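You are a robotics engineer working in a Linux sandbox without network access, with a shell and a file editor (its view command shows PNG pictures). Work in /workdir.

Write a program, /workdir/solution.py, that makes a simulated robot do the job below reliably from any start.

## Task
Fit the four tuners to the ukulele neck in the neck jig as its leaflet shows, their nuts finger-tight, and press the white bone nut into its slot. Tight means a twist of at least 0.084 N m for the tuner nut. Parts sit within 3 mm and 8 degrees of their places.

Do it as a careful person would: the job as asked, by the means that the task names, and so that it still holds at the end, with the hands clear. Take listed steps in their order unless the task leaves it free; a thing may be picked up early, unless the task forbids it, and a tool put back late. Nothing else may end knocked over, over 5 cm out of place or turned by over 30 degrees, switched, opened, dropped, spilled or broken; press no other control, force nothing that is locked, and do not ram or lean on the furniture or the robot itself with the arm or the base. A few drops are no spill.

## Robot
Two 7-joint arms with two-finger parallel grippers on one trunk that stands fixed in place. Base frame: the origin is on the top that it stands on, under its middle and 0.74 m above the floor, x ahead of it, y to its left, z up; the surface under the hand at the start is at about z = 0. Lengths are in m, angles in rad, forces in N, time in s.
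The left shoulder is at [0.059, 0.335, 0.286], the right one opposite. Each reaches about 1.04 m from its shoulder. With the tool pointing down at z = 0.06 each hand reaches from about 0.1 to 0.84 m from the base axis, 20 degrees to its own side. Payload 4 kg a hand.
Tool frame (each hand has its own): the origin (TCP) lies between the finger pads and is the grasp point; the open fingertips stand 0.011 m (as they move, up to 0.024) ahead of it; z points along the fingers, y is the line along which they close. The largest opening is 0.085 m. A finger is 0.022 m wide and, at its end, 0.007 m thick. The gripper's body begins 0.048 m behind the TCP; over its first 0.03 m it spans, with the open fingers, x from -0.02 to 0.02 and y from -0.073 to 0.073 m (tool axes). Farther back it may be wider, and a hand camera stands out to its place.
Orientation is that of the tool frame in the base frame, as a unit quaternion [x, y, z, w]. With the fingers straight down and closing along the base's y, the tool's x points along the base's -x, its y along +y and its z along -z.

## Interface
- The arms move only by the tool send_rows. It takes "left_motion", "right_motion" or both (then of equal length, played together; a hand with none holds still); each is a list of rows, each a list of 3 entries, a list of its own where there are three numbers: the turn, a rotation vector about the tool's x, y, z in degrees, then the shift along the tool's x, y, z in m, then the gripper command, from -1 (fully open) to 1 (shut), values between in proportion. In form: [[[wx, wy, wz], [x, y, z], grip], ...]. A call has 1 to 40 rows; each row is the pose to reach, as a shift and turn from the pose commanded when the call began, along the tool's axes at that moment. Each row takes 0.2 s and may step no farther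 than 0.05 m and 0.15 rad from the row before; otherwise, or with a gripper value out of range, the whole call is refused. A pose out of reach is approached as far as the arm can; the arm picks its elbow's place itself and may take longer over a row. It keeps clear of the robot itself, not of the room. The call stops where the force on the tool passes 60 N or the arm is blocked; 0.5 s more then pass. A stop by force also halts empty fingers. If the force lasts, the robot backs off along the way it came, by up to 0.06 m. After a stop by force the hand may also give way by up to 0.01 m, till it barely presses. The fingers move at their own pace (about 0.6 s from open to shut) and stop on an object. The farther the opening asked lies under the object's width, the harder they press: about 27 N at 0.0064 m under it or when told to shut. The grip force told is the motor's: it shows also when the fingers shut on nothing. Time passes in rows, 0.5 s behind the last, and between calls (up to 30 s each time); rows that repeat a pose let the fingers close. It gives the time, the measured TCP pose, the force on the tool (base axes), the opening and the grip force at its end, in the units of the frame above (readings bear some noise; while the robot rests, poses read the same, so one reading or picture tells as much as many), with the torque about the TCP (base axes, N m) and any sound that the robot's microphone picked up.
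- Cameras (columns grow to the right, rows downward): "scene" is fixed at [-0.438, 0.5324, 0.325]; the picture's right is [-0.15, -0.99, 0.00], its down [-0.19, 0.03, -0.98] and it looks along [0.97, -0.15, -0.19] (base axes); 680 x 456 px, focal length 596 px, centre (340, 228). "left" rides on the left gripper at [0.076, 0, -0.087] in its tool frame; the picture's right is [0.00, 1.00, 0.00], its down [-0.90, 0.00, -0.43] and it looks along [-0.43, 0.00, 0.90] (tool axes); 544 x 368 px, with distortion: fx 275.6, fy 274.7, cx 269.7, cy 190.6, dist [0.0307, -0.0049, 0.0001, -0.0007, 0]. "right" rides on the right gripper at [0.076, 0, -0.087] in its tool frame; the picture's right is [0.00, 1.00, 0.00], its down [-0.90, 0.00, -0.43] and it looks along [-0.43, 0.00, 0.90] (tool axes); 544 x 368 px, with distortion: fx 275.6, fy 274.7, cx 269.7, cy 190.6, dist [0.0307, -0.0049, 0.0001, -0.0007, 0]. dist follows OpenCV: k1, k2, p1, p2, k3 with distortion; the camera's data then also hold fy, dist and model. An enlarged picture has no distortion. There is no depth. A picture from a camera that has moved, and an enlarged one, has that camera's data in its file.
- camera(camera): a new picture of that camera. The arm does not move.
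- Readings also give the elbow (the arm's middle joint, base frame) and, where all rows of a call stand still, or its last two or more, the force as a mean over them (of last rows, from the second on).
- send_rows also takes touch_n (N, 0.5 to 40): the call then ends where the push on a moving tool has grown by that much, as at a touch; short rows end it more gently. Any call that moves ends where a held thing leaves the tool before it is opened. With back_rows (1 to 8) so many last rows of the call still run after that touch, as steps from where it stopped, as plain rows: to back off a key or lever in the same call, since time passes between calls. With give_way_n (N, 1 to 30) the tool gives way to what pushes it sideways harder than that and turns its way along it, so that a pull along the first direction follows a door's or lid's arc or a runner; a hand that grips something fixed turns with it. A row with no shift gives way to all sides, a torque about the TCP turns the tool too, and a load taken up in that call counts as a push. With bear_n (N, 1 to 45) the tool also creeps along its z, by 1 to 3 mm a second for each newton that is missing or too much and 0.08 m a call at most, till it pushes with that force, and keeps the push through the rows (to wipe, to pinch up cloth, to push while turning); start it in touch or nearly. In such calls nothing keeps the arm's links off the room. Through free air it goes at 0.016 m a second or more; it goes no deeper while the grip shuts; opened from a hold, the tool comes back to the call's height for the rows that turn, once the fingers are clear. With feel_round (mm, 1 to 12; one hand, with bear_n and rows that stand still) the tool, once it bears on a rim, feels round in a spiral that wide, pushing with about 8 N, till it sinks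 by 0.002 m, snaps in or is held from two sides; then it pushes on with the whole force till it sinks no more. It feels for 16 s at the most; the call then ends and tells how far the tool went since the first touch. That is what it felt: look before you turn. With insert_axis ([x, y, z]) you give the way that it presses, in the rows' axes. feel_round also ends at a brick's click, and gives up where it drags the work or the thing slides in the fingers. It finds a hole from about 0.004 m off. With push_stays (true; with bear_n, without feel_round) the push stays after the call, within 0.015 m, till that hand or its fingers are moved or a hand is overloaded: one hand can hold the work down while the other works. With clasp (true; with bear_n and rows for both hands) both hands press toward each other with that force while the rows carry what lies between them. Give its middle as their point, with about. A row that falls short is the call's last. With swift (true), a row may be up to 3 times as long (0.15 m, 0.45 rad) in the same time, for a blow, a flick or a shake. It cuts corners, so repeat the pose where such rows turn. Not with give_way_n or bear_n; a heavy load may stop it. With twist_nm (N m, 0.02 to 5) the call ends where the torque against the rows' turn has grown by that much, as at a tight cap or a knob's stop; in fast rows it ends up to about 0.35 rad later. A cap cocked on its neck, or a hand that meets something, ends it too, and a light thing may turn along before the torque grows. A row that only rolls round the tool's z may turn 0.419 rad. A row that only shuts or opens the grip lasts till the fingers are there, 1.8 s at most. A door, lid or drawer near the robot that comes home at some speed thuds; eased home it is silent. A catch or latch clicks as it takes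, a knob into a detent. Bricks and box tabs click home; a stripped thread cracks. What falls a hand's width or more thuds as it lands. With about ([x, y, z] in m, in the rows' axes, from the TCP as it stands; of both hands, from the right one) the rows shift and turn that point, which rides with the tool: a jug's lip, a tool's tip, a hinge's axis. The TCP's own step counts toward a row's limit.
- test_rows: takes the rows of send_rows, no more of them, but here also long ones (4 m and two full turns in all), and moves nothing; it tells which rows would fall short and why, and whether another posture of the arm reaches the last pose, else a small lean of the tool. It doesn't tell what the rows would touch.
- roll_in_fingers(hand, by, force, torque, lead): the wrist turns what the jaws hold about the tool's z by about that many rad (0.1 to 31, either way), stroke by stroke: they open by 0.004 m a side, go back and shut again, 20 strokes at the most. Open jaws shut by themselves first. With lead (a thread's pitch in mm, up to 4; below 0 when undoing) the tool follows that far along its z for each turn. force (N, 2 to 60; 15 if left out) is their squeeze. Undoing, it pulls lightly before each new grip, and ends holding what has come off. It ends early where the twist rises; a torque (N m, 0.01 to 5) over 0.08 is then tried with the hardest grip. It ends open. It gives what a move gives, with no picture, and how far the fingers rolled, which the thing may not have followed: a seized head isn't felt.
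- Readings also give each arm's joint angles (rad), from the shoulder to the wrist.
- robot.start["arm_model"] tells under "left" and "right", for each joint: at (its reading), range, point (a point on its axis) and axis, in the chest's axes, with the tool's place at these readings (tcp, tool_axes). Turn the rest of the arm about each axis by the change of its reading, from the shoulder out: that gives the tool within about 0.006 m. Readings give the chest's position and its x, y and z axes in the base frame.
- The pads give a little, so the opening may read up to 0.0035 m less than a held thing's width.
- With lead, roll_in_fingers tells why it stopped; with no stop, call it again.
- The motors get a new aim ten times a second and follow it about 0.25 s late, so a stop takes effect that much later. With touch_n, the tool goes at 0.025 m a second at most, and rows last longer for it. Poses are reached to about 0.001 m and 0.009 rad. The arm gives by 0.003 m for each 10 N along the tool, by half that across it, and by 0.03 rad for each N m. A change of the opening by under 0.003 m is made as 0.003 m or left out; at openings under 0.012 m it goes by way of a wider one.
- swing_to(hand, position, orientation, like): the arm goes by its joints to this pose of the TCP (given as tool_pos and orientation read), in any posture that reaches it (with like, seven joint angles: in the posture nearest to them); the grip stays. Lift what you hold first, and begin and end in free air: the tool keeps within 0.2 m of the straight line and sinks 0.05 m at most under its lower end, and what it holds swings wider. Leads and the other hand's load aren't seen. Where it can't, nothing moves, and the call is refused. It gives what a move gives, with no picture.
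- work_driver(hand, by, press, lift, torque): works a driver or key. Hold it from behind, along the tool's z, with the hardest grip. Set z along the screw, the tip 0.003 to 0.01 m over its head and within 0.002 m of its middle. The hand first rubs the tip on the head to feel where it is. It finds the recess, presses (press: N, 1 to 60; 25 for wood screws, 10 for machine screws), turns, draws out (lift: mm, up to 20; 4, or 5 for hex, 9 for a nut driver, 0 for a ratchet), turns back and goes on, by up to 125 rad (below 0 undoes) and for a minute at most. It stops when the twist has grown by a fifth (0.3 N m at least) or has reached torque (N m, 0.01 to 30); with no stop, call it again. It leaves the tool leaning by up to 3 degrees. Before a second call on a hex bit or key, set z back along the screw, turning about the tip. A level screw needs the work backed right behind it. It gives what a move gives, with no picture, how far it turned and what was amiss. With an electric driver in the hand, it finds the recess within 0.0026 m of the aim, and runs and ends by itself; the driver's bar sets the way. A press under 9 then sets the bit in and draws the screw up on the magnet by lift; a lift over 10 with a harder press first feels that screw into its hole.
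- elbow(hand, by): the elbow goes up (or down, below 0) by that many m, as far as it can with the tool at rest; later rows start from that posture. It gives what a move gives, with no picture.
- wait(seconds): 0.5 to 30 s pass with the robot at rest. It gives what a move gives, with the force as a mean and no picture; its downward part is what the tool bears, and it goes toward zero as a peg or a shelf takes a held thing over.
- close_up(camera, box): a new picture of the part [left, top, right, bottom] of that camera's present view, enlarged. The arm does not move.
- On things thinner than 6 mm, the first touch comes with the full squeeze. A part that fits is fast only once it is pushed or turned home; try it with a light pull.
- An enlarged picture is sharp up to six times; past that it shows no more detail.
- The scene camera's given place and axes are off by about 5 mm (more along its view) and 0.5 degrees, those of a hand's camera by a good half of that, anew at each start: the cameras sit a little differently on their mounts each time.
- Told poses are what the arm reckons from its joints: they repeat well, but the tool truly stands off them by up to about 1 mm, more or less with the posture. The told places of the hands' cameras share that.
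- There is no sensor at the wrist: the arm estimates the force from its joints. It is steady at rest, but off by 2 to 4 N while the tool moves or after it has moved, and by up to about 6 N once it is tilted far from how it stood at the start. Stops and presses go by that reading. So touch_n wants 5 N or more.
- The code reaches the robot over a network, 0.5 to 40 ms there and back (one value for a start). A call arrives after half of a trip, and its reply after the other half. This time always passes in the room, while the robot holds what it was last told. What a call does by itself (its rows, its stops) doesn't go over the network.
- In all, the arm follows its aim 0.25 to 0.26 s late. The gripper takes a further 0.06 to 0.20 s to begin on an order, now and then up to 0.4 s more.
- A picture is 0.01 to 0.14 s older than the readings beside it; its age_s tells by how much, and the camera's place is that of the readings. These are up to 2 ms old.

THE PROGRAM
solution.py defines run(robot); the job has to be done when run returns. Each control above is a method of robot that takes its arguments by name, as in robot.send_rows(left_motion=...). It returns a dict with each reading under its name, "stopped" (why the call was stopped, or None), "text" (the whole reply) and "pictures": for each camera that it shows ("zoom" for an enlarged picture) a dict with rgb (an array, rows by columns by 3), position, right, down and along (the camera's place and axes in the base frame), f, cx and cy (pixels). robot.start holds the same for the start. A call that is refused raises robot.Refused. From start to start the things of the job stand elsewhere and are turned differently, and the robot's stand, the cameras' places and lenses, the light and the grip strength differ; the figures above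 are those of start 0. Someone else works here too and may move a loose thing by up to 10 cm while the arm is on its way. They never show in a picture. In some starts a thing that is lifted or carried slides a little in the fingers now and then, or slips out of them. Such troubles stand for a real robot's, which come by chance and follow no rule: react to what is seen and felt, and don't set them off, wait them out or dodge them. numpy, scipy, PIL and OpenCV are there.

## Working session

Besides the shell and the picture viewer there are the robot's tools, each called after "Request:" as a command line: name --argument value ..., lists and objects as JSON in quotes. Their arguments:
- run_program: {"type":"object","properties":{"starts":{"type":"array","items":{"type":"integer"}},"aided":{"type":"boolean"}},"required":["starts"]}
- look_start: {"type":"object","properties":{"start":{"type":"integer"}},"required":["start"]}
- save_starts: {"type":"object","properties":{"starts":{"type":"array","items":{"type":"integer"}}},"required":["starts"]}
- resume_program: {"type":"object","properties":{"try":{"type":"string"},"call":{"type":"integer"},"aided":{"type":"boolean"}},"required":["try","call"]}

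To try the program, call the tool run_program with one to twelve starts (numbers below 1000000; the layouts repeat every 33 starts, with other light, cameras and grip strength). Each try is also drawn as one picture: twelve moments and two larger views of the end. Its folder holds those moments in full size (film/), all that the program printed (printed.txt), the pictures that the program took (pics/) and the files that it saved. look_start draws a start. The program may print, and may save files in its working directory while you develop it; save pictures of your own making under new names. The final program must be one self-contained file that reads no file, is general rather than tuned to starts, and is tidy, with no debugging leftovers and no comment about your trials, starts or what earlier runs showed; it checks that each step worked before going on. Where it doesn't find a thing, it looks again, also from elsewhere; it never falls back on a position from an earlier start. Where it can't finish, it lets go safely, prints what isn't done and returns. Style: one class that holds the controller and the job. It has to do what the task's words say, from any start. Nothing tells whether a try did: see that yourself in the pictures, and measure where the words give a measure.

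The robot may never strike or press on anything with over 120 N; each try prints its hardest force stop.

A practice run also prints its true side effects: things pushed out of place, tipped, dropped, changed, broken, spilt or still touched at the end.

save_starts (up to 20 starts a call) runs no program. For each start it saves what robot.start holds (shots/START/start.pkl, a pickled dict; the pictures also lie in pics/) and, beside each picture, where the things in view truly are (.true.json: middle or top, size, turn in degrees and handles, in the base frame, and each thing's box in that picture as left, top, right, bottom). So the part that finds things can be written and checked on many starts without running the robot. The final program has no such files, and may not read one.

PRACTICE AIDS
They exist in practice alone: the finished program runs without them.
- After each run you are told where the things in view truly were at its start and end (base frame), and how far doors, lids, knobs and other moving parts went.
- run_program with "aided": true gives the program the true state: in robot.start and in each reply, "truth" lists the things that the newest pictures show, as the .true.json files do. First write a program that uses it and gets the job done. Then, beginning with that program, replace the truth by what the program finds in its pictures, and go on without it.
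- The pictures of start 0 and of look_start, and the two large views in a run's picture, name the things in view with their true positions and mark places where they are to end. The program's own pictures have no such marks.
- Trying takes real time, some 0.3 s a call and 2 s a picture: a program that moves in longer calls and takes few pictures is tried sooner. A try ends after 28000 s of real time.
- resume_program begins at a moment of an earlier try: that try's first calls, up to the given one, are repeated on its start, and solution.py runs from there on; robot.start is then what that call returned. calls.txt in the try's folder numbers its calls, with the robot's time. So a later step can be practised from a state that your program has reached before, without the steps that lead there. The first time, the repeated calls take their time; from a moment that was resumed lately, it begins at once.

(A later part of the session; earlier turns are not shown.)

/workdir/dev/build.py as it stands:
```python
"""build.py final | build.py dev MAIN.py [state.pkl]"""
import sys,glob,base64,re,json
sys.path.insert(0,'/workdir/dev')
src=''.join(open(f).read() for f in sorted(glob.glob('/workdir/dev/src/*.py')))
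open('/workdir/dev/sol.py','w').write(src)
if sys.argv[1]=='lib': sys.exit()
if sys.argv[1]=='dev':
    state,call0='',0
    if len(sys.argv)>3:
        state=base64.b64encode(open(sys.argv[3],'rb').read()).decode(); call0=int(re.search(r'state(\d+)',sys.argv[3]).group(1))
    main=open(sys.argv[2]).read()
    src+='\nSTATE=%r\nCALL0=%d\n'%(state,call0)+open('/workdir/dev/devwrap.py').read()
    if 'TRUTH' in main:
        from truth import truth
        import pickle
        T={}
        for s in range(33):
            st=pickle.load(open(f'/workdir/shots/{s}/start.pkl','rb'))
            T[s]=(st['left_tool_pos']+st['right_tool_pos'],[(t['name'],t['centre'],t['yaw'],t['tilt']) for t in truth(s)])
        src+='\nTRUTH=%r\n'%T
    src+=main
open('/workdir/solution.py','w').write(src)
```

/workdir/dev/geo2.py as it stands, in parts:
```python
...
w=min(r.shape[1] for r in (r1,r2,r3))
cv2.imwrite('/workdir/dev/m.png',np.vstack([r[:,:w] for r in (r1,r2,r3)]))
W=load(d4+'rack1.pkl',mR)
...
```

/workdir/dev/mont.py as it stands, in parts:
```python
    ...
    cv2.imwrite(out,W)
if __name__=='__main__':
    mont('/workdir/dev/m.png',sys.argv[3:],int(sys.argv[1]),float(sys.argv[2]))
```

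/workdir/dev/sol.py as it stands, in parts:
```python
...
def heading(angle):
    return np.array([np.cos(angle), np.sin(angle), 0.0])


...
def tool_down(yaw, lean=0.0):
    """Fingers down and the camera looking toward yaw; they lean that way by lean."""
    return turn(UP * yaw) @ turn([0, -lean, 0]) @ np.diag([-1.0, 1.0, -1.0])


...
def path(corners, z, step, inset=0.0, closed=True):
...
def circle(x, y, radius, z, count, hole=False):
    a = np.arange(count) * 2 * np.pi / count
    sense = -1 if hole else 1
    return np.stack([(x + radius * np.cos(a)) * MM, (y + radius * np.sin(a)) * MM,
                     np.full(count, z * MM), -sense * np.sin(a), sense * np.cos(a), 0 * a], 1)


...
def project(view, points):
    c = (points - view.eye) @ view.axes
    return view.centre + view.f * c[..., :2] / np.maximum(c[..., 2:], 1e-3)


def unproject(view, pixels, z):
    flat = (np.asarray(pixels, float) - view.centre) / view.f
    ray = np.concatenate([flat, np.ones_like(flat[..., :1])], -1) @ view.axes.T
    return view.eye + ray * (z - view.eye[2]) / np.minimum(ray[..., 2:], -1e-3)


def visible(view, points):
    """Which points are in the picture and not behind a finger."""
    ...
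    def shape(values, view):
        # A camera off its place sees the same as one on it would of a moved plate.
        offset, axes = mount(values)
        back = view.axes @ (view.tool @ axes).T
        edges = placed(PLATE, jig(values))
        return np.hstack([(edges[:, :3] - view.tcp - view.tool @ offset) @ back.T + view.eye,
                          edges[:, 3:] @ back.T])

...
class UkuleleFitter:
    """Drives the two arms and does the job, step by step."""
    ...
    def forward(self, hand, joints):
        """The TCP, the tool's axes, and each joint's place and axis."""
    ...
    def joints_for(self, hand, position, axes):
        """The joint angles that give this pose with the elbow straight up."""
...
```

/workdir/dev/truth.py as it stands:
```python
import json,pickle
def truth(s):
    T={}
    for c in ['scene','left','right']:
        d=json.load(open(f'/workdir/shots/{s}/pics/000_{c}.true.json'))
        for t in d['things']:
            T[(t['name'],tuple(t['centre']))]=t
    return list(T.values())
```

Request:
run_program --starts '[6,0,5,24]'

```text
start 6: the program ran to its end; ended at 234 s after 94 calls; force stops 0; side effects: none; picture: runs/007_start6/film.png
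truly, at the start (base frame, m): ukulele neck middle [0.43, 0.148, 0.011], turned -86.0 degrees; ukulele tuner middle [0.052, -0.115, 0.021], turned 119.0 degrees; brass tuner washer middle [0.409, -0.137, 0.013], turned -76.0 degrees; ukulele tuner middle [0.431, -0.072, 0.021], turned -98.0 degrees; brass tuner washer middle [0.397, -0.181, 0.015], turned -86.0 degrees; ukulele tuner middle [0.225, -0.011, 0.021], turned -142.0 degrees; brass tuner washer middle [0.4, -0.22, 0.015], turned -90.0 degrees; ukulele tuner middle [0.306, -0.223, 0.021], turned 134.0 degrees; brass tuner washer middle [0.405, -0.272, 0.007], turned -94.0 degrees; tuner nut middle [0.231, -0.18, 0.003], turned 28.0 degrees; tuner nut middle [0.488, -0.093, 0.003], turned -125.0 degrees; tuner nut middle [0.442, -0.329, 0.003], turned 154.0 degrees; tuner nut middle [0.132, -0.038, 0.003], turned 57.0 degrees; white bone nut middle [0.054, -0.166, 0.005], turned 41.0 degrees; tuner leaflet middle [0.629, 0.01, 0.133], turned -90.0 degrees; maple spacer middle [0.362, -0.45, 0.016], turned -90.0 degrees
truly, at the end (base frame, m): ukulele neck middle [0.43, 0.148, 0.011], turned -86.0 degrees; ukulele tuner middle [0.051, -0.112, 0.021], turned 121.0 degrees; brass tuner washer middle [0.409, -0.137, 0.013], turned -76.0 degrees; ukulele tuner middle [0.431, -0.072, 0.021], turned -98.0 degrees; brass tuner washer middle [0.397, -0.181, 0.015], turned -86.0 degrees; ukulele tuner middle [0.225, -0.011, 0.021], turned -142.0 degrees; brass tuner washer middle [0.4, -0.22, 0.015], turned -90.0 degrees; ukulele tuner middle [0.306, -0.223, 0.021], turned 134.0 degrees; brass tuner washer middle [0.405, -0.272, 0.007], turned -94.0 degrees; tuner nut middle [0.231, -0.18, 0.003], turned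 28.0 degrees; tuner nut middle [0.488, -0.093, 0.003], turned -125.0 degrees; tuner nut middle [0.442, -0.329, 0.003], turned 154.0 degrees; white bone nut middle [0.054, -0.166, 0.005], turned 41.0 degrees; maple spacer middle [0.278, -0.45, 0.016], turned -90.0 degrees; bar magnet middle [0.32, -0.45, 0.016], turned -90.0 degrees; maple spacer middle [0.362, -0.45, 0.016], turned -90.0 degrees

start 0: the program ran to its end; ended at 129 s after 82 calls; force stops 0; side effects: none; picture: runs/007_start0/film.png
truly, at the start (base frame, m): ukulele neck middle [0.828, 0.492, 0.011], turned -130.0 degrees; ukulele tuner middle [0.408, 0.496, 0.021], turned -157.0 degrees; brass tuner washer middle [0.573, 0.29, 0.015], turned -135.0 degrees; ukulele tuner middle [0.539, 0.58, 0.021], turned -62.0 degrees; brass tuner washer middle [0.553, 0.258, 0.013], turned -125.0 degrees; ukulele tuner middle [0.336, 0.366, 0.021], turned 160.0 degrees; brass tuner washer middle [0.522, 0.228, 0.015], turned -132.0 degrees; ukulele tuner middle [0.528, 0.325, 0.021], turned 117.0 degrees; brass tuner washer middle [0.488, 0.205, 0.015], turned -135.0 degrees; tuner nut middle [0.442, 0.296, 0.003], turned -120.0 degrees; tuner nut middle [0.282, 0.336, 0.003], turned 85.0 degrees; tuner nut middle [0.646, 0.339, 0.003], turned -153.0 degrees; tuner nut middle [0.47, 0.335, 0.003], turned 112.0 degrees; white bone nut middle [0.456, 0.535, 0.005], turned -44.0 degrees; pickup leaflet middle [0.409, -0.197, 0.133], turned -135.0 degrees; cream slug coil middle [0.343, 0.025, 0.006], turned -135.0 degrees
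truly, at the end (base frame, m): ukulele neck middle [0.828, 0.492, 0.011], turned -130.0 degrees; ukulele tuner middle [0.408, 0.496, 0.021], turned -157.0 degrees; brass tuner washer middle [0.573, 0.29, 0.015], turned -135.0 degrees; ukulele tuner middle [0.503, 0.673, 0.021], turned -61.0 degrees; brass tuner washer middle [0.553, 0.258, 0.013], turned -125.0 degrees; ukulele tuner middle [0.336, 0.366, 0.021], turned 160.0 degrees; brass tuner washer middle [0.522, 0.228, 0.015], turned -132.0 degrees; ukulele tuner middle [0.528, 0.325, 0.021], turned 117.0 degrees; brass tuner washer middle [0.488, 0.205, 0.015], turned -135.0 degrees; tuner nut middle [0.442, 0.296, 0.003], turned -120.0 degrees; tuner nut middle [0.282, 0.336, 0.003], turned 85.0 degrees; tuner nut middle [0.646, 0.339, 0.003], turned -153.0 degrees; tuner nut middle [0.47, 0.335, 0.003], turned 112.0 degrees; white bone nut middle [0.456, 0.535, 0.005], turned -44.0 degrees; pickup leaflet middle [0.409, -0.197, 0.133], turned -135.0 degrees; maple spacer middle [0.267, 0.157, 0.016], turned -135.0 degrees

start 5: the program crashed; ended at 86 s after 51 calls; force stops 0; side effects: none; picture: runs/007_start5/film.png
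truly, at the start (base frame, m): ukulele neck middle [0.316, 0.214, 0.011], turned -89.0 degrees; ukulele tuner middle [0.157, -0.151, 0.021], turned -173.0 degrees; brass tuner washer middle [0.251, -0.092, 0.015], turned -96.0 degrees; ukulele tuner middle [0.313, -0.068, 0.021], turned -144.0 degrees; brass tuner washer middle [0.25, -0.13, 0.015], turned -90.0 degrees; ukulele tuner middle [0.065, 0.12, 0.021], turned 89.0 degrees; brass tuner washer middle [0.25, -0.17, 0.015], turned -90.0 degrees; brass tuner washer middle [0.254, -0.209, 0.015], turned -98.0 degrees; tuner nut middle [0.392, -0.187, 0.003], turned -125.0 degrees; tuner nut middle [0.308, -0.121, 0.003], turned 67.0 degrees; tuner nut middle [0.345, -0.14, 0.003], turned -24.0 degrees; tuner nut middle [0.341, -0.238, 0.003], turned 44.0 degrees; white bone nut middle [-0.051, -0.109, 0.005], turned -154.0 degrees; tuner leaflet middle [0.479, 0.06, 0.133], turned -90.0 degrees; pickup leaflet middle [0.479, -0.55, 0.133], turned -90.0 degrees
truly, at the end (base frame, m): ukulele neck middle [0.316, 0.214, 0.011], turned -89.0 degrees; ukulele tuner middle [0.157, -0.151, 0.021], turned -173.0 degrees; brass tuner washer middle [0.251, -0.092, 0.015], turned -96.0 degrees; ukulele tuner middle [0.313, -0.068, 0.021], turned -144.0 degrees; brass tuner washer middle [0.25, -0.13, 0.015], turned -90.0 degrees; ukulele tuner middle [0.065, 0.12, 0.021], turned 89.0 degrees; brass tuner washer middle [0.25, -0.17, 0.015], turned -90.0 degrees; brass tuner washer middle [0.254, -0.209, 0.015], turned -98.0 degrees; tuner nut middle [0.392, -0.187, 0.003], turned -125.0 degrees; tuner nut middle [0.308, -0.121, 0.003], turned 67.0 degrees; tuner nut middle [0.345, -0.14, 0.003], turned -24.0 degrees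; tuner nut middle [0.341, -0.238, 0.003], turned 44.0 degrees; white bone nut middle [-0.051, -0.109, 0.005], turned -154.0 degrees; tuner leaflet middle [0.479, 0.06, 0.133], turned -90.0 degrees
Traceback (most recent call last):
  File "solution.py", line 674, in run
    if w.hand not in d.jig_for: d.calibrate(w.hand); log('jig', d.jig)
                                ~~~~~~~~~~~^^^^^^^^
  File "solution.py", line 584, in calibrate
    self.travel(hand, above, tool_down(yaw))
    ~~~~~~~~~~~^^^^^^^^^^^^^^^^^^^^^^^^^^^^^
  File "solution.py", line 461, in travel
    self.swing(hand, position, axes)
    ~~~~~~~~~~^^^^^^^^^^^^^^^^^^^^^^
  File "solution.py", line 421, in swing
    self.order(hand, "swing_to", (position, axes), {
    ~~~~~~~~~~^^^^^^^^^^^^^^^^^^^^^^^^^^^^^^^^^^^^^^
  File "solution.py", line 375, in order
    self.now = getattr(self.robot, control)(**arguments)
               ~~~~~~~~~~~~~~~~~~~~~~~~~~~~^^^^^^^^^^^^^
  File "solution.py", line 611, in g
    try: o = f(**k)
             ~^^^^^
Refused: it found no way there; nothing moved

start 24: the program crashed; ended at 118 s after 58 calls; force stops 0; side effects: none; picture: runs/007_start24/film.png
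truly, at the start (base frame, m): ukulele neck middle [0.468, 0.328, 0.011], turned -93.0 degrees; ukulele tuner middle [0.269, -0.039, 0.021], turned -65.0 degrees; brass tuner washer middle [0.395, 0.058, 0.015], turned -94.0 degrees; ukulele tuner middle [0.486, -0.046, 0.021], turned -144.0 degrees; brass tuner washer middle [0.4, 0.02, 0.015], turned -90.0 degrees; ukulele tuner middle [0.276, -0.124, 0.021], turned 155.0 degrees; brass tuner washer middle [0.4, -0.02, 0.015], turned -90.0 degrees; ukulele tuner middle [0.163, 0.156, 0.021], turned -108.0 degrees; brass tuner washer middle [0.4, -0.06, 0.015], turned -90.0 degrees; tuner nut middle [0.328, -0.044, 0.003], turned 58.0 degrees; tuner nut middle [0.148, 0.222, 0.003], turned 54.0 degrees; tuner nut middle [0.314, 0.021, 0.003], turned 134.0 degrees; tuner nut middle [0.038, 0.174, 0.003], turned -70.0 degrees; white bone nut middle [0.461, 0.046, 0.005], turned -149.0 degrees; tuner leaflet middle [0.629, 0.21, 0.133], turned -90.0 degrees; maple spacer middle [0.362, -0.25, 0.016], turned -90.0 degrees
truly, at the end (base frame, m): ukulele neck middle [0.468, 0.328, 0.011], turned -93.0 degrees; ukulele tuner middle [0.269, -0.039, 0.021], turned -65.0 degrees; brass tuner washer middle [0.395, 0.058, 0.015], turned -94.0 degrees; ukulele tuner middle [0.486, -0.046, 0.021], turned -144.0 degrees; brass tuner washer middle [0.4, 0.02, 0.015], turned -90.0 degrees; ukulele tuner middle [0.276, -0.124, 0.021], turned 155.0 degrees; ukulele tuner middle [0.163, 0.156, 0.021], turned -108.0 degrees; tuner nut middle [0.148, 0.222, 0.003], turned 54.0 degrees; tuner nut middle [0.314, 0.021, 0.003], turned 134.0 degrees; tuner nut middle [0.038, 0.174, 0.003], turned -70.0 degrees; white bone nut middle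 [0.461, 0.046, 0.005], turned -149.0 degrees; tuner leaflet middle [0.629, 0.21, 0.133], turned -90.0 degrees
Traceback (most recent call last):
  File "solution.py", line 674, in run
    if w.hand not in d.jig_for: d.calibrate(w.hand); log('jig', d.jig)
                                ~~~~~~~~~~~^^^^^^^^
  File "solution.py", line 584, in calibrate
    self.travel(hand, above, tool_down(yaw))
    ~~~~~~~~~~~^^^^^^^^^^^^^^^^^^^^^^^^^^^^^
  File "solution.py", line 461, in travel
    self.swing(hand, position, axes)
    ~~~~~~~~~~^^^^^^^^^^^^^^^^^^^^^^
  File "solution.py", line 421, in swing
    self.order(hand, "swing_to", (position, axes), {
    ~~~~~~~~~~^^^^^^^^^^^^^^^^^^^^^^^^^^^^^^^^^^^^^^
  File "solution.py", line 375, in order
    self.now = getattr(self.robot, control)(**arguments)
               ~~~~~~~~~~~~~~~~~~~~~~~~~~~~^^^^^^^^^^^^^
  File "solution.py", line 611, in g
    try: o = f(**k)
             ~^^^^^
Refused: it found no way there; nothing moved
```

```bash
ls /workdir/runs
```

```text
002_start1
004_start6
005_start6
006_start6
007_start0
007_start24
007_start5
007_start6
```

```bash
cd /workdir; cut -c1-230 runs/007_start6/log.txt
```

```text
layout 6
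#1 t0.9 send_ l n2  p[0.4413, 0.1293, 0.3802] F[-0.9, -0.1, -1.3] T w0.0852 f0 q[0.06, 0.34, -0.62, 1.28, 0.19, 1.58, 2.48] left joints allow a turn about the tool's z of: [1.222, -5.76]
#2 t3.1 swing l n0  p[0.4417, 0.1286, 0.3799] F[-0.6, 0.9, -1.5] T w0.0852 f0 q[0.46, 0.28, -0.04, 1.29, 0.02, 1.57, 2.64] 
#3 t4.0 send_ r n2  p[0.3752, -0.2666, 0.3801] F[-0.7, 0.6, 0.5] T w0.0852 f0 q[2.09, -0.53, 1.24, 1.64, 0.5, 1.68, 2.3] right joints allow a turn about the tool's z of: [5.934, -1.222]
#4 t9.5 swing r n0  p[0.375, -0.2661, 0.3797] F[-0.4, 0.0, -0.7] T w0.0852 f0 q[0.34, 0.01, 0.14, 1.61, 0.0, 1.52, 2.85] 
#5 t11.2 swing l n0  p[0.3208, 0.1284, 0.405] F[0.7, 0.6, -0.2] T w0.0852 f0 q[0.45, 0.28, -0.04, 1.29, -0.18, 1.92, 2.61] 
#6 picture v0006_find_jig
#7 t13.0 swing l n0  p[0.4421, 0.129, 0.3796] F[-2.2, 0.0, -0.3] T w0.0852 f0 q[0.45, 0.29, -0.04, 1.29, 0.01, 1.57, 2.65] 
jig [ 0.322  -0.01    0.      1.5708]
#8 t17.7 swing r n0  p[0.3284, -0.5986, 0.47] F[0.2, 0.0, -1.5] T w0.0852 f0 q[-0.77, 0.18, 0.03, 1.13, -0.01, 1.83, 2.75] 
#9 t20.7 send_ l n12  p[0.3222, -0.0096, 0.0849] F[0.3, 0.5, 0.5] T w0.0852 f0 q[0.8, 0.59, -0.16, 1.87, 0.14, 0.7, 2.51] left joints allow a turn about the tool's z of: [1.396, -6.283]
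#10 t21.6 send_ l n2  p[0.3211, -0.0096, 0.0851] F[0.1, 0.0, -0.4] T w0.0852 f0 q[0.88, 0.58, -0.05, 1.88, 0.04, 0.68, 2.14] left joints allow a turn about the tool's z of: [1.92, -6.283]
#11 picture v0011_calibrate
#12 t24.4 send_ l n8  p[0.3212, -0.0095, 0.0846] F[-0.2, 1.7, 0.2] T w0.0852 f0 q[1.31, 0.63, 0.58, 1.9, -0.5, 0.76, 0.51] left joints allow a turn about the tool's z of: [4.014, -4.189]
#13 t25.1 send_ l n1  p[0.3215, -0.01, 0.0847] F[-0.1, 0.6, 0.4] T w0.0852 f0 q[1.31, 0.63, 0.6, 1.9, -0.5, 0.77, 0.48] left joints allow a turn about the tool's z of: [4.014, -4.189]
#14 t27.4 swing l n0  p[0.3221, -0.0099, 0.085] F[-1.5, 0.0, -0.9] T w0.0852 f0 q[0.9, 0.58, -0.01, 1.87, 0.01, 0.69, -0.01] 
#15 picture v0015_calibrate
#16 t28.6 send_ l n1  p[0.3216, -0.0099, 0.0849] F[-1.2, -0.3, -0.7] T w0.0852 f0 q[0.92, 0.58, -0.0, 1.88, 0.01, 0.68, -0.02] left joints allow a turn about the tool's z of: [4.014, -4.014]
#17 t30.9 send_ l n8  p[0.3219, -0.0097, 0.0854] F[-0.3, -0.1, 0.2] T w0.0852 f0 q[1.43, 0.68, 0.78, 1.9, -0.64, 0.83, -1.58] left joints allow a turn about the tool's z of: [6.283, -1.92]
#18 t33.5 swing l n0  p[0.322, -0.0106, 0.085] F[-0.9, -0.1, -0.4] T w0.0852 f0 q[0.9, 0.58, -0.01, 1.87, 0.01, 0.69, -2.19] 
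#19 picture v0019_calibrate
jig [ 0.3213 -0.0114  0.      1.5888] [ 0.0059 -0.0006 -0.0062] [ 0.0042  0.0003 -0.0069]
== state 19 cal
strip 160 left 0
#20 t35.7 send_ l n4  p[0.3216, -0.0093, 0.2007] F[0.4, 0.8, -0.3] T w0.0852 f0 q[0.91, 0.39, -0.0, 1.73, 0.0, 1.02, -2.18] left joints allow a turn about the tool's z of: [6.283, -1.92]
#21 t39.2 send_ l n11  p[0.3224, -0.0095, 0.2004] F[0.1, 0.1, -0.4] T w0.0852 f0 q[0.24, 0.64, -1.08, 1.7, 0.6, 1.18, 0.45] left joints allow a turn about the tool's z of: [3.142, -5.236]
#22 t41.1 send_ l n7  p[0.3162, 0.1753, 0.2929] F[-0.9, -0.6, -1.0] T w0.0852 f0 q[-0.75, 0.13, -1.4, 1.88, 0.14, 1.23, 0.87] left joints allow a turn about the tool's z of: [3.491, -4.014]
#23 t45.2 swing l n0  p[0.3174, 0.1752, 0.294] F[-0.7, -0.4, -1.5] T w0.0852 f0 q[0.2, 0.02, -0.35, 1.88, 0.01, 1.24, 1.01] 
#24 picture v0024_run
#25 picture v0025_run
strip -80 left 0
#26 t47.6 send_ l n8  p[0.3207, -0.0656, 0.2939] F[-0.7, 1.0, 0.3] T w0.0852 f0 q[0.65, 0.46, -0.53, 1.37, 0.24, 1.37, 0.81] left joints allow a turn about the tool's z of: [2.967, -4.189]
#27 t48.5 send_ l n2  p[0.3215, -0.0647, 0.2943] F[-0.7, -0.3, -0.7] T w0.0852 f0 q[0.71, 0.45, -0.43, 1.37, 0.18, 1.37, 0.41] left joints allow a turn about the tool's z of: [3.316, -3.84]
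#28 t50.2 swing l n0  p[0.3207, -0.0651, 0.2937] F[0.2, -0.3, -0.7] T w0.0852 f0 q[0.95, 0.41, -0.05, 1.38, 0.02, 1.36, 0.55] 
#29 picture v0029_run
#30 picture v0030_run
strip -320 left 0.8999999999999999
#31 t52.2 send_ l n7  p[0.3258, -0.2609, 0.2864] F[0.5, 0.9, -0.4] T w0.0852 f0 q[1.09, 0.77, -0.05, 0.8, -0.02, 1.44, 0.42] left joints allow a turn about the tool's z of: [2.793, -3.665]
#32 picture v0032_run
#33 picture v0033_run
ukulele neck [0.4307 0.108  0.011 ] -86.0 0 left 0
#34 t55.2 send_ l n9  p[0.3243, -0.2609, 0.287] F[0.2, 0.7, -0.1] T w0.0604 f0 q[1.43, 0.85, 0.92, 0.82, -0.74, 1.57, -1.86] left joints allow a turn about the tool's z of: [5.236, -1.222]
#35 t58.7 send_ l n15  p[0.4311, 0.108, 0.0913] F[0.1, -1.4, 0.1] T w0.0604 f0 q[1.18, 0.76, 1.01, 1.89, -0.8, 0.96, -1.42] left joints allow a turn about the tool's z of: [6.283, -1.92]
#36 t61.9 swing l n0  p[0.4311, 0.1084, 0.0916] F[-0.5, 0.4, -0.8] T w0.0604 f0 q[0.55, 0.57, 0.02, 1.86, -0.02, 0.71, -2.15] 
#37 picture v0037_run
ukulele tuner [ 0.052 -0.115  0.021] 119.0 0 left 0
#38 t62.8 send_ l n2  p[0.4308, 0.1082, 0.0924] F[-0.7, -0.8, 0.4] T w0.0604 f0 q[0.24, 0.62, -0.44, 1.85, 0.37, 0.75, -1.92] left joints allow a turn about the tool's z of: [5.76, -2.443]
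#39 t66.9 swing l n0  p[0.0519, -0.1152, 0.0921] F[2.3, 1.2, -0.6] T w0.0604 f0 q[1.58, 0.59, -0.0, 1.82, 0.0, 0.74, -1.57] 
#40 picture v0040_run
brass tuner washer [ 0.409 -0.137  0.013] -76.0 56 left 0
#41 t69.3 swing l n0  p[0.4089, -0.1365, 0.0914] F[-2.3, -1.3, 1.1] T w0.0604 f0 q[0.93, 0.85, 0.0, 1.27, -0.01, 1.02, -1.57] 
#42 t70.7 send_ l n4  p[0.4084, -0.1366, 0.0919] F[0.3, -0.6, -0.5] T w0.0604 f0 q[1.37, 0.99, 0.93, 1.3, -0.79, 1.23, -2.22] left joints allow a turn about the tool's z of: [6.283, -0.873]
#43 t73.7 swing l n0  p[0.4091, -0.1369, 0.0919] F[-0.8, 0.7, -1.1] T w0.0604 f0 q[0.95, 0.85, 0.03, 1.27, -0.02, 1.03, -2.73] 
#44 picture v0044_run
ukulele tuner [ 0.431 -0.072  0.021] -98.0 0 left 0
#45 t74.6 send_ l n2  p[0.4085, -0.1366, 0.0917] F[-0.2, -0.5, -0.2] T w0.0604 f0 q[0.88, 0.85, -0.08, 1.28, 0.07, 1.02, -2.31] left joints allow a turn about the tool's z of: [5.934, -1.396]
#46 t75.7 send_ l n3  p[0.4305, -0.0725, 0.0919] F[0.8, -0.3, -0.3] T w0.0604 f0 q[0.79, 0.78, -0.06, 1.43, 0.04, 0.94, -2.28] left joints allow a turn about the tool's z of: [6.109, -1.571]
#47 picture v0047_run
ukulele tuner [ 0.225 -0.011  0.021] -142.0 0 left 0
#48 t77.9 send_ l n8  p[0.225, -0.0111, 0.0922] F[0.0, 0.1, -0.9] T w0.0604 f0 q[1.03, 0.49, -0.12, 2.03, 0.11, 0.62, -2.4] left joints allow a turn about the tool's z of: [6.283, -1.571]
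#49 t78.8 send_ l n2  p[0.2251, -0.0109, 0.092] F[-0.9, -0.3, -0.1] T w0.0604 f0 q[0.9, 0.51, -0.29, 2.03, 0.24, 0.64, -2.01] left joints allow a turn about the tool's z of: [6.109, -2.094]
#50 picture v0050_run
ukulele tuner [ 0.306 -0.223  0.021] 134.0 0 left 0
#51 t81.0 send_ l n8  p[0.3063, -0.2234, 0.0919] F[-0.5, 0.0, -1.5] T w0.0604 f0 q[1.06, 0.91, -0.2, 1.16, 0.19, 1.09, -2.13] left joints allow a turn about the tool's z of: [5.76, -1.571]
#52 t83.0 send_ l n6  p[0.3063, -0.2235, 0.0928] F[0.7, -1.2, 0.2] T w0.0604 f0 q[0.8, 1.05, -0.84, 1.14, 0.76, 1.25, -0.79] left joints allow a turn about the tool's z of: [4.014, -3.142]
#53 t85.9 swing l n0  p[0.306, -0.2234, 0.0927] F[-0.8, 1.0, -1.9] T w0.0604 f0 q[1.14, 0.89, -0.01, 1.16, 0.01, 1.08, -0.35] 
#54 picture v0054_run
brass tuner washer [ 0.405 -0.272  0.007] -94.0 0 left 1.0
#55 t88.4 send_ l n8  p[0.3054, -0.2233, 0.0916] F[1.0, -0.3, 0.3] T w0.0604 f0 q[1.57, 1.05, 0.98, 1.2, -0.85, 1.3, -2.0] left joints allow a turn about the tool's z of: [6.109, -1.222]
#56 t89.7 send_ l n4  p[0.4051, -0.271, 0.0911] F[-1.1, 0.0, 0.2] T w0.0604 f0 q[1.31, 1.17, 0.93, 0.82, -0.92, 1.38, -2.16] left joints allow a turn about the tool's z of: [5.585, -0.873]
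#57 t92.8 swing l n0  p[0.4054, -0.2715, 0.0921] F[-0.1, -0.1, -0.7] T w0.0604 f0 q[1.03, 1.06, 0.02, 0.8, -0.08, 1.2, -2.5] 
#58 picture v0058_run
tuner nut [ 0.231 -0.18   0.003] 28.0 0 left 0
#59 t95.1 send_ l n7  p[0.2314, -0.1793, 0.0915] F[1.0, -0.3, 1.0] T w0.0604 f0 q[1.25, 0.76, 0.01, 1.47, -0.01, 0.92, -2.49] left joints allow a turn about the tool's z of: [6.283, -1.222]
#60 t98.2 send_ l n10  p[0.2312, -0.1797, 0.0915] F[0.2, 0.6, 0.1] T w0.0604 f0 q[0.74, 1.0, -1.01, 1.45, 0.88, 1.18, -0.27] left joints allow a turn about the tool's z of: [3.491, -4.014]
#61 t101.4 swing l n0  p[0.2307, -0.1803, 0.0923] F[0.6, 0.6, -1.3] T w0.0604 f0 q[1.23, 0.76, -0.02, 1.47, 0.02, 0.92, 0.34] 
#62 picture v0062_run
tuner nut [ 0.488 -0.093  0.003] -125.0 0 left 0
#63 t103.7 send_ l n8  p[0.2305, -0.1801, 0.0918] F[0.2, 1.8, -0.5] T w0.0604 f0 q[0.83, 0.91, -0.78, 1.45, 0.68, 1.07, 1.97] left joints allow a turn about the tool's z of: [1.396, -6.109]
#64 t106.2 send_ l n10  p[0.4884, -0.0925, 0.0913] F[-1.3, -0.4, -0.9] T w0.0604 f0 q[0.47, 0.99, -0.68, 1.17, 0.6, 1.17, 2.08] left joints allow a turn about the tool's z of: [1.222, -5.934]
#65 t108.6 swing l n0  p[0.4876, -0.0934, 0.0922] F[0.2, 0.8, -0.8] T w0.0604 f0 q[0.77, 0.89, -0.02, 1.18, 0.02, 1.08, 2.44] 
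#66 picture v0066_run
tuner nut [ 0.442 -0.329  0.003] 154.0 0 right 0
#67 t110.0 send_ l n4  p[0.4878, -0.0927, 0.2002] F[0.4, -0.1, -0.5] T w0.0604 f0 q[0.75, 0.78, -0.05, 1.03, 0.04, 1.33, 2.43] left joints allow a turn about the tool's z of: [0.698, -6.109]
#68 t112.7 swing l n0  p[0.4398, 0.3308, 0.4699] F[1.6, -1.1, -2.0] T w0.0604 f0 q[-0.01, 0.18, -0.0, 1.13, 0.0, 1.83, 2.74] 
#69 t114.5 send_ r n2  p[0.3284, -0.5988, 0.4701] F[0.3, 1.0, -0.3] T w0.0852 f0 q[-1.45, 0.3, -1.01, 1.11, 0.26, 1.85, 3.06] right joints allow a turn about the tool's z of: [6.283, 0.0]
#70 t121.9 send_ r n32  p[0.3207, -0.0113, 0.0847] F[-0.2, -1.6, 0.2] T w0.0852 f0 q[-1.84, -0.64, -2.46, 1.92, -0.57, 0.78, 2.78] right joints allow a turn about the tool's z of: [6.283, -0.698]
#71 t129.5 swing r n0  p[0.3214, -0.0112, 0.0854] F[0.6, 0.2, 0.2] T w0.0852 f0 q[0.88, 0.55, 0.0, 1.94, -0.01, 0.65, 2.19] 
#72 picture v0072_calibrate
#73 t133.9 send_ r n8  p[0.3211, -0.0121, 0.0853] F[0.1, 1.5, 1.9] T w0.0852 f0 q[0.24, 1.68, -2.03, 1.91, 1.52, 2.04, 3.06] right hand out of reach, approached as far as the arm can: row 8 (row 8: joint 6, 7 at its end (1 is at t
#74 t134.6 send_ r n22  p[0.3193, -0.0125, 0.0852] F[0.7, 1.9, 1.9] T w0.0852 f0 q[0.24, 1.68, -2.03, 1.92, 1.51, 2.04, 3.06] right hand out of reach, approached as far as the arm can: row 1 (row 1: joint 6, 7 at its end (1 is at 
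#75 t144.1 swing r n0  p[0.3215, -0.011, 0.0853] F[0.4, -0.2, 0.7] T w0.0852 f0 q[0.85, 0.55, -0.04, 1.93, 0.03, 0.66, -0.02] 
#76 picture v0076_calibrate
#77 t149.7 send_ r n22  p[0.3217, -0.0117, 0.085] F[-0.1, -0.2, -0.7] T w0.0852 f0 q[0.49, 0.63, -0.57, 1.92, 0.5, 0.72, 1.48] right joints allow a turn about the tool's z of: [6.109, -2.094]
#78 t152.1 send_ r n8  p[0.3217, -0.0115, 0.085] F[0.3, 0.1, -0.6] T w0.0852 f0 q[0.14, 1.4, -1.72, 1.91, 1.36, 1.65, 2.92] right joints allow a turn about the tool's z of: [6.283, -0.175]
#79 t167.4 swing r n0  p[0.3209, -0.0117, 0.0849] F[0.3, 1.3, -0.1] T w0.0852 f0 q[0.89, 0.55, 0.01, 1.94, -0.0, 0.65, -2.17] 
#80 picture v0080_calibrate
jig [ 0.321  -0.0114  0.      1.5627]
#81 t169.2 send_ r n1  p[0.3208, -0.0112, 0.0918] F[-1.1, 2.1, 0.4] T w0.0604 f0 q[0.89, 0.54, 0.01, 1.93, -0.0, 0.67, -2.17] right joints allow a turn about the tool's z of: [1.92, -6.283]
#82 t173.2 send_ r n13  p[0.3213, -0.0123, 0.0921] F[0.8, 0.6, 0.8] T w0.0600 f0 q[1.61, 1.61, 2.07, 1.96, -1.41, 2.05, -3.06] right hand out of reach, approached as far as the arm can: row 8 (row 8: joint 6, 7 at its end (1 is at
#83 t175.3 send_ r n14  p[0.3855, -0.1833, 0.0932] F[-0.6, 2.0, 0.0] T w0.0600 f0 q[1.18, 1.61, 2.12, 2.13, -1.3, 2.05, -3.06] right hand out of reach, approached as far as the arm can: row 8 (row 8: joint 6, 7 at its end (1 is at
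#84 t189.5 swing r n0  p[0.4417, -0.3289, 0.0916] F[0.6, 0.1, -0.3] T w0.0600 f0 q[-0.0, 0.49, -0.0, 2.02, 0.01, 0.63, 1.62] 
#85 picture v0085_run
tuner nut [ 0.132 -0.038  0.003] 57.0 0 right 0
#86 t197.2 send_ r n36  p[0.1322, -0.0383, 0.0914] F[-0.9, 0.1, 0.7] T w0.0600 f0 q[1.4, 0.37, 0.09, 2.28, -0.06, 0.49, -0.12] right joints allow a turn about the tool's z of: [4.014, -4.538]
#87 t201.0 send_ r n14  p[0.1323, -0.0381, 0.0915] F[0.6, 0.3, 0.6] T w0.0604 f0 q[0.44, 1.05, -1.54, 2.26, 1.17, 1.23, 2.57] right joints allow a turn about the tool's z of: [6.283, -0.698]
#88 t215.9 swing r n0  p[0.1318, -0.0381, 0.0916] F[0.3, 0.2, 0.0] T w0.0600 f0 q[1.36, 0.37, 0.04, 2.28, -0.04, 0.49, -2.38] 
#89 picture v0089_run
white bone nut [ 0.054 -0.166  0.005] 41.0 0 left 0
#90 t217.3 send_ r n4  p[0.1319, -0.0384, 0.2007] F[0.5, 0.3, 1.2] T w0.0604 f0 q[1.37, 0.12, 0.05, 2.11, -0.01, 0.91, -2.41] right joints allow a turn about the tool's z of: [0.698, -6.283]
#91 t223.3 swing r n0  p[0.3293, -0.5989, 0.4695] F[0.1, 0.1, 0.1] T w0.0600 f0 q[-0.75, 0.18, 0.05, 1.13, -0.01, 1.83, -2.73] 
#92 t228.9 send_ l n17  p[0.4402, 0.3304, 0.47] F[-0.6, -0.2, 0.6] T w0.0604 f0 q[0.55, 0.2, 0.74, 1.15, -0.14, 1.83, -2.15] left joints allow a turn about the tool's z of: [5.411, -1.396]
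#93 t234.4 send_ l n25  p[0.0534, -0.1665, 0.0922] F[0.2, -0.1, -0.3] T w0.0604 f0 q[1.57, 0.68, -0.02, 1.63, 0.03, 0.83, -2.33] left joints allow a turn about the tool's z of: [6.283, -1.047]
#94 picture v0094_run
== state 94 end
```

```bash
cd /workdir; for s in 5 24; do cut -c1-300 runs/007_start$s/log.txt | grep -v picture | tail -14; echo; done; grep -c swing runs/007_start0/log.txt
```

```text
#38 t63.4 send_ l n3  p[0.1566, -0.1511, 0.0923] F[0.8, 0.1, 0.3] T w0.0604 f0 q[1.11, 0.72, -0.42, 1.64, 0.36, 0.87, -1.79] left joints allow a turn about the tool's z of: [5.411, -2.094]
#39 t65.2 swing l n0  p[0.1573, -0.1516, 0.0925] F[-0.8, -0.1, -0.2] T w0.0604 f0 q[1.38, 0.67, 0.01, 1.65, -0.0, 0.82, -1.49] 
brass tuner washer [ 0.251 -0.092  0.015] -96.0 0 left 0
#41 t66.6 send_ l n4  p[0.2506, -0.0918, 0.0919] F[-1.4, -0.2, 0.4] T w0.0604 f0 q[1.18, 0.62, 0.06, 1.76, -0.05, 0.76, -1.44] left joints allow a turn about the tool's z of: [5.585, -2.269]
#42 t68.0 send_ l n4  p[0.251, -0.092, 0.0917] F[-0.7, -1.4, -0.1] T w0.0604 f0 q[1.68, 0.75, 0.85, 1.78, -0.69, 0.94, -2.0] left joints allow a turn about the tool's z of: [6.283, -1.222]
#43 t70.8 swing l n0  p[0.2509, -0.0917, 0.0916] F[-0.8, 0.2, -2.4] T w0.0604 f0 q[1.16, 0.62, 0.03, 1.75, -0.03, 0.77, -2.59] 
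ukulele tuner [ 0.313 -0.068  0.021] -144.0 0 left 0
#45 t72.0 send_ l n3  p[0.3137, -0.0682, 0.0918] F[-1.9, -1.2, 0.6] T w0.0604 f0 q[1.06, 0.64, 0.09, 1.72, -0.08, 0.79, -2.61] left joints allow a turn about the tool's z of: [6.283, -1.222]
ukulele tuner [0.065 0.12  0.021] 89.0 0 right 0
#47 t73.3 send_ l n4  p[0.3131, -0.0679, 0.2006] F[-0.3, -1.2, -1.5] T w0.0604 f0 q[1.08, 0.48, 0.12, 1.59, -0.06, 1.08, -2.62] left joints allow a turn about the tool's z of: [6.283, -1.396]
#48 t76.2 swing l n0  p[0.389, 0.1405, 0.47] F[0.4, -1.8, -0.5] T w0.0604 f0 q[0.54, 0.18, 0.03, 1.14, -0.0, 1.83, -2.73] 
#49 t78.1 send_ r n2  p[0.3287, -0.5989, 0.4697] F[1.4, -0.5, 0.7] T w0.0851 f0 q[-1.46, 0.3, -1.02, 1.11, 0.27, 1.86, 3.06] right joints allow a turn about the tool's z of: [6.283, -0.349]
#50 t86.0 send_ r n36  p[0.1706, 0.0431, 0.0852] F[0.7, -0.9, -0.3] T w0.0851 f0 q[-1.57, -0.56, -2.66, 2.0, -0.4, 0.68, 2.63] right joints allow a turn about the tool's z of: [2.269, -0.698]
#51 swing_to REFUSED it found no way there; nothing moved

ukulele tuner [ 0.486 -0.046  0.021] -144.0 0 left 0
#46 t86.3 send_ l n14  p[0.3949, 0.0583, 0.092] F[0.4, 0.6, 0.1] T w0.0603 f0 q[0.01, 0.9, -1.13, 1.84, 0.96, 1.06, 0.92] left joints allow a turn about the tool's z of: [2.443, -5.934]
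#47 t88.5 send_ l n5  p[0.4866, -0.0451, 0.0917] F[0.8, -0.6, 0.7] T w0.0603 f0 q[0.24, 1.09, -1.08, 1.32, 0.95, 1.28, 1.18] left joints allow a turn about the tool's z of: [1.92, -5.411]
#48 t92.0 swing l n0  p[0.4866, -0.045, 0.0918] F[-0.3, -0.1, 0.7] T w0.0603 f0 q[0.73, 0.81, 0.02, 1.34, -0.02, 0.99, 1.81] 
ukulele tuner [ 0.276 -0.124  0.021] 155.0 0 left 0
#50 t94.2 send_ l n8  p[0.2761, -0.1237, 0.0923] F[1.7, 0.3, 0.8] T w0.0603 f0 q[1.07, 0.69, -0.09, 1.61, 0.08, 0.84, 1.74] left joints allow a turn about the tool's z of: [2.094, -5.76]
#51 t96.9 send_ l n9  p[0.2762, -0.1237, 0.0922] F[0.1, -0.8, 0.0] T w0.0603 f0 q[1.58, 0.8, 0.78, 1.62, -0.64, 1.0, -0.16] left joints allow a turn about the tool's z of: [4.538, -3.142]
#52 t100.3 swing l n0  p[0.2756, -0.1242, 0.0916] F[0.9, 0.9, -0.4] T w0.0603 f0 q[1.12, 0.69, -0.0, 1.61, -0.0, 0.85, -0.69] 
ukulele tuner [0.163 0.156 0.021] -108.0 0 right 0
#54 t101.7 send_ l n4  p[0.2755, -0.1238, 0.2008] F[-0.3, -1.0, 1.1] T w0.0603 f0 q[1.12, 0.55, -0.01, 1.47, 0.0, 1.13, -0.7] left joints allow a turn about the tool's z of: [4.538, -3.142]
#55 t108.2 swing l n0  p[0.427, 0.4285, 0.47] F[0.7, -0.7, -0.5] T w0.0603 f0 q[-0.22, 0.18, 0.06, 1.13, -0.01, 1.83, -2.73] 
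#56 t110.1 send_ r n2  p[0.3283, -0.5988, 0.4703] F[0.4, -1.6, -0.8] T w0.0853 f0 q[-1.45, 0.3, -1.02, 1.11, 0.27, 1.86, 3.06] right joints allow a turn about the tool's z of: [6.283, -0.349]
#57 t117.7 send_ r n34  p[0.318, 0.1901, 0.085] F[0.8, -0.8, 0.0] T w0.0853 f0 q[-1.75, -0.93, -2.49, 1.28, -0.57, 1.12, 2.6] right joints allow a turn about the tool's z of: [5.934, -0.698]
#58 swing_to REFUSED it found no way there; nothing moved

20
```

```bash
cd /workdir; cat > dev/util.py <<'E'
import sys,pickle,glob,os,time,re
sys.path.insert(0,'/workdir/dev')
os.system('python3 /workdir/dev/build.py lib')
from sol import *
from truth import truth
np.set_printoptions(suppress=True,linewidth=200,precision=4)
def load(f):
    d=pickle.load(open(f,'rb')); d['rgb']=cv2.imdecode(d['rgb'],1)[:,:,::-1].astype(np.float32); d['name']=f.split('runs/')[-1][:-4]
    return SimpleNamespace(**d)
def state(f):
    u=UkuleleFitter.__new__(UkuleleFitter); u.__dict__.update(pickle.load(open(f,'rb'))); return u
def fresh(s):
    return UkuleleFitter(SimpleNamespace(start=pickle.load(open(f'/workdir/shots/{s}/start.pkl','rb'))))
def show(v,outs=(),k=1.0,text=None,mask=False,gain=1.0):
    im=cv2.resize(np.clip(v.rgb*gain,0,255).astype(np.uint8)[:,:,::-1],None,fx=k,fy=k,interpolation=cv2.INTER_CUBIC if k>=1 else cv2.INTER_AREA)
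    if mask:
        u,w=np.meshgrid(np.arange(4,v.size[0]-4,5),np.arange(4,v.size[1]-4,5)); px=np.stack([u,w],-1)
        for p in px[~visible(v,unproject(v,px,0.))]: cv2.circle(im,(int(p[0]*k),int(p[1]*k)),0,(0,0,255),-1)
    for n,E in enumerate(outs):
        for p in project(v,E[:,:3]):
            if np.all(np.abs(p)<1e4): cv2.circle(im,tuple(np.round((p+0.5)*k-0.5).astype(int).tolist()),0 if k<1.3 else 1,[(0,255,0),(255,255,0),(255,0,255),(0,0,255)][n%4],-1)
    cv2.putText(im,text if text is not None else getattr(v,'name',''),(3,13),0,0.42,(0,255,255),1)
    return im
def sheet(ims,cols,out='/workdir/dev/m.png'):
    h=max(i.shape[0] for i in ims); w=max(i.shape[1] for i in ims); rows=(len(ims)+cols-1)//cols
    W=np.zeros((rows*h,cols*w,3),np.uint8)
    for k,i in enumerate(ims): W[k//cols*h:k//cols*h+i.shape[0],k%cols*w:k%cols*w+i.shape[1]]=i
    cv2.imwrite(out,W)
if __name__=='__main__':
    sheet([show(load(f),k=float(sys.argv[2])) for f in sys.argv[3:]],int(sys.argv[1]))
E
python3 - <<'E'
import sys; sys.path.insert(0,'/workdir/dev')
from util import *
u=fresh(6); sh=u.shoulder['left']
for r0,r1,da in [(.25,.69,0),(.3,.6,0),(.42,.69,.3),(.42,.25,1),(.42,.42,1.2),(.55,.25,.5)]:
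    p0=sh+r0*heading(-.9); p1=sh+r1*heading(-.9+da); p0[2]=p1[2]=.092
    q0=u.joints_for('left',p0,tool_down(1)); q1=u.joints_for('left',p1,tool_down(1))
    P=np.array([u.forward('left',q0+(q1-q0)*t)[0] for t in np.linspace(0,1,11)])
    print(r0,r1,da,'z',P[:,2].min(),P[:,2].max(),'mid off',P[5]-(p0+p1)/2)
E
python3 dev/util.py 3 0.9 runs/007_start6/v00{06,24,25,29,30,32,33,40,94}*.pkl
```

```text
0.25 0.69 0 z 0.09199130303566982 0.09781513646080008 mid off [ 0.0324 -0.04    0.0058]
0.3 0.6 0 z 0.091999844393932 0.09412323550002075 mid off [ 0.0106 -0.013   0.0021]
0.42 0.69 0.3 z 0.09190579988579109 0.09440867994856214 mid off [ 0.0121 -0.0386  0.0024]
0.42 0.25 1 z 0.09190579988579109 0.09271647192922093 mid off [0.0563 0.0206 0.0007]
0.42 0.42 1.2 z 0.09190577304276948 0.09190579988579109 mid off [ 0.07   -0.0217 -0.0001]
0.55 0.25 0.5 z 0.09199126495865657 0.09416374102308381 mid off [0.0429 0.0144 0.0022]
```

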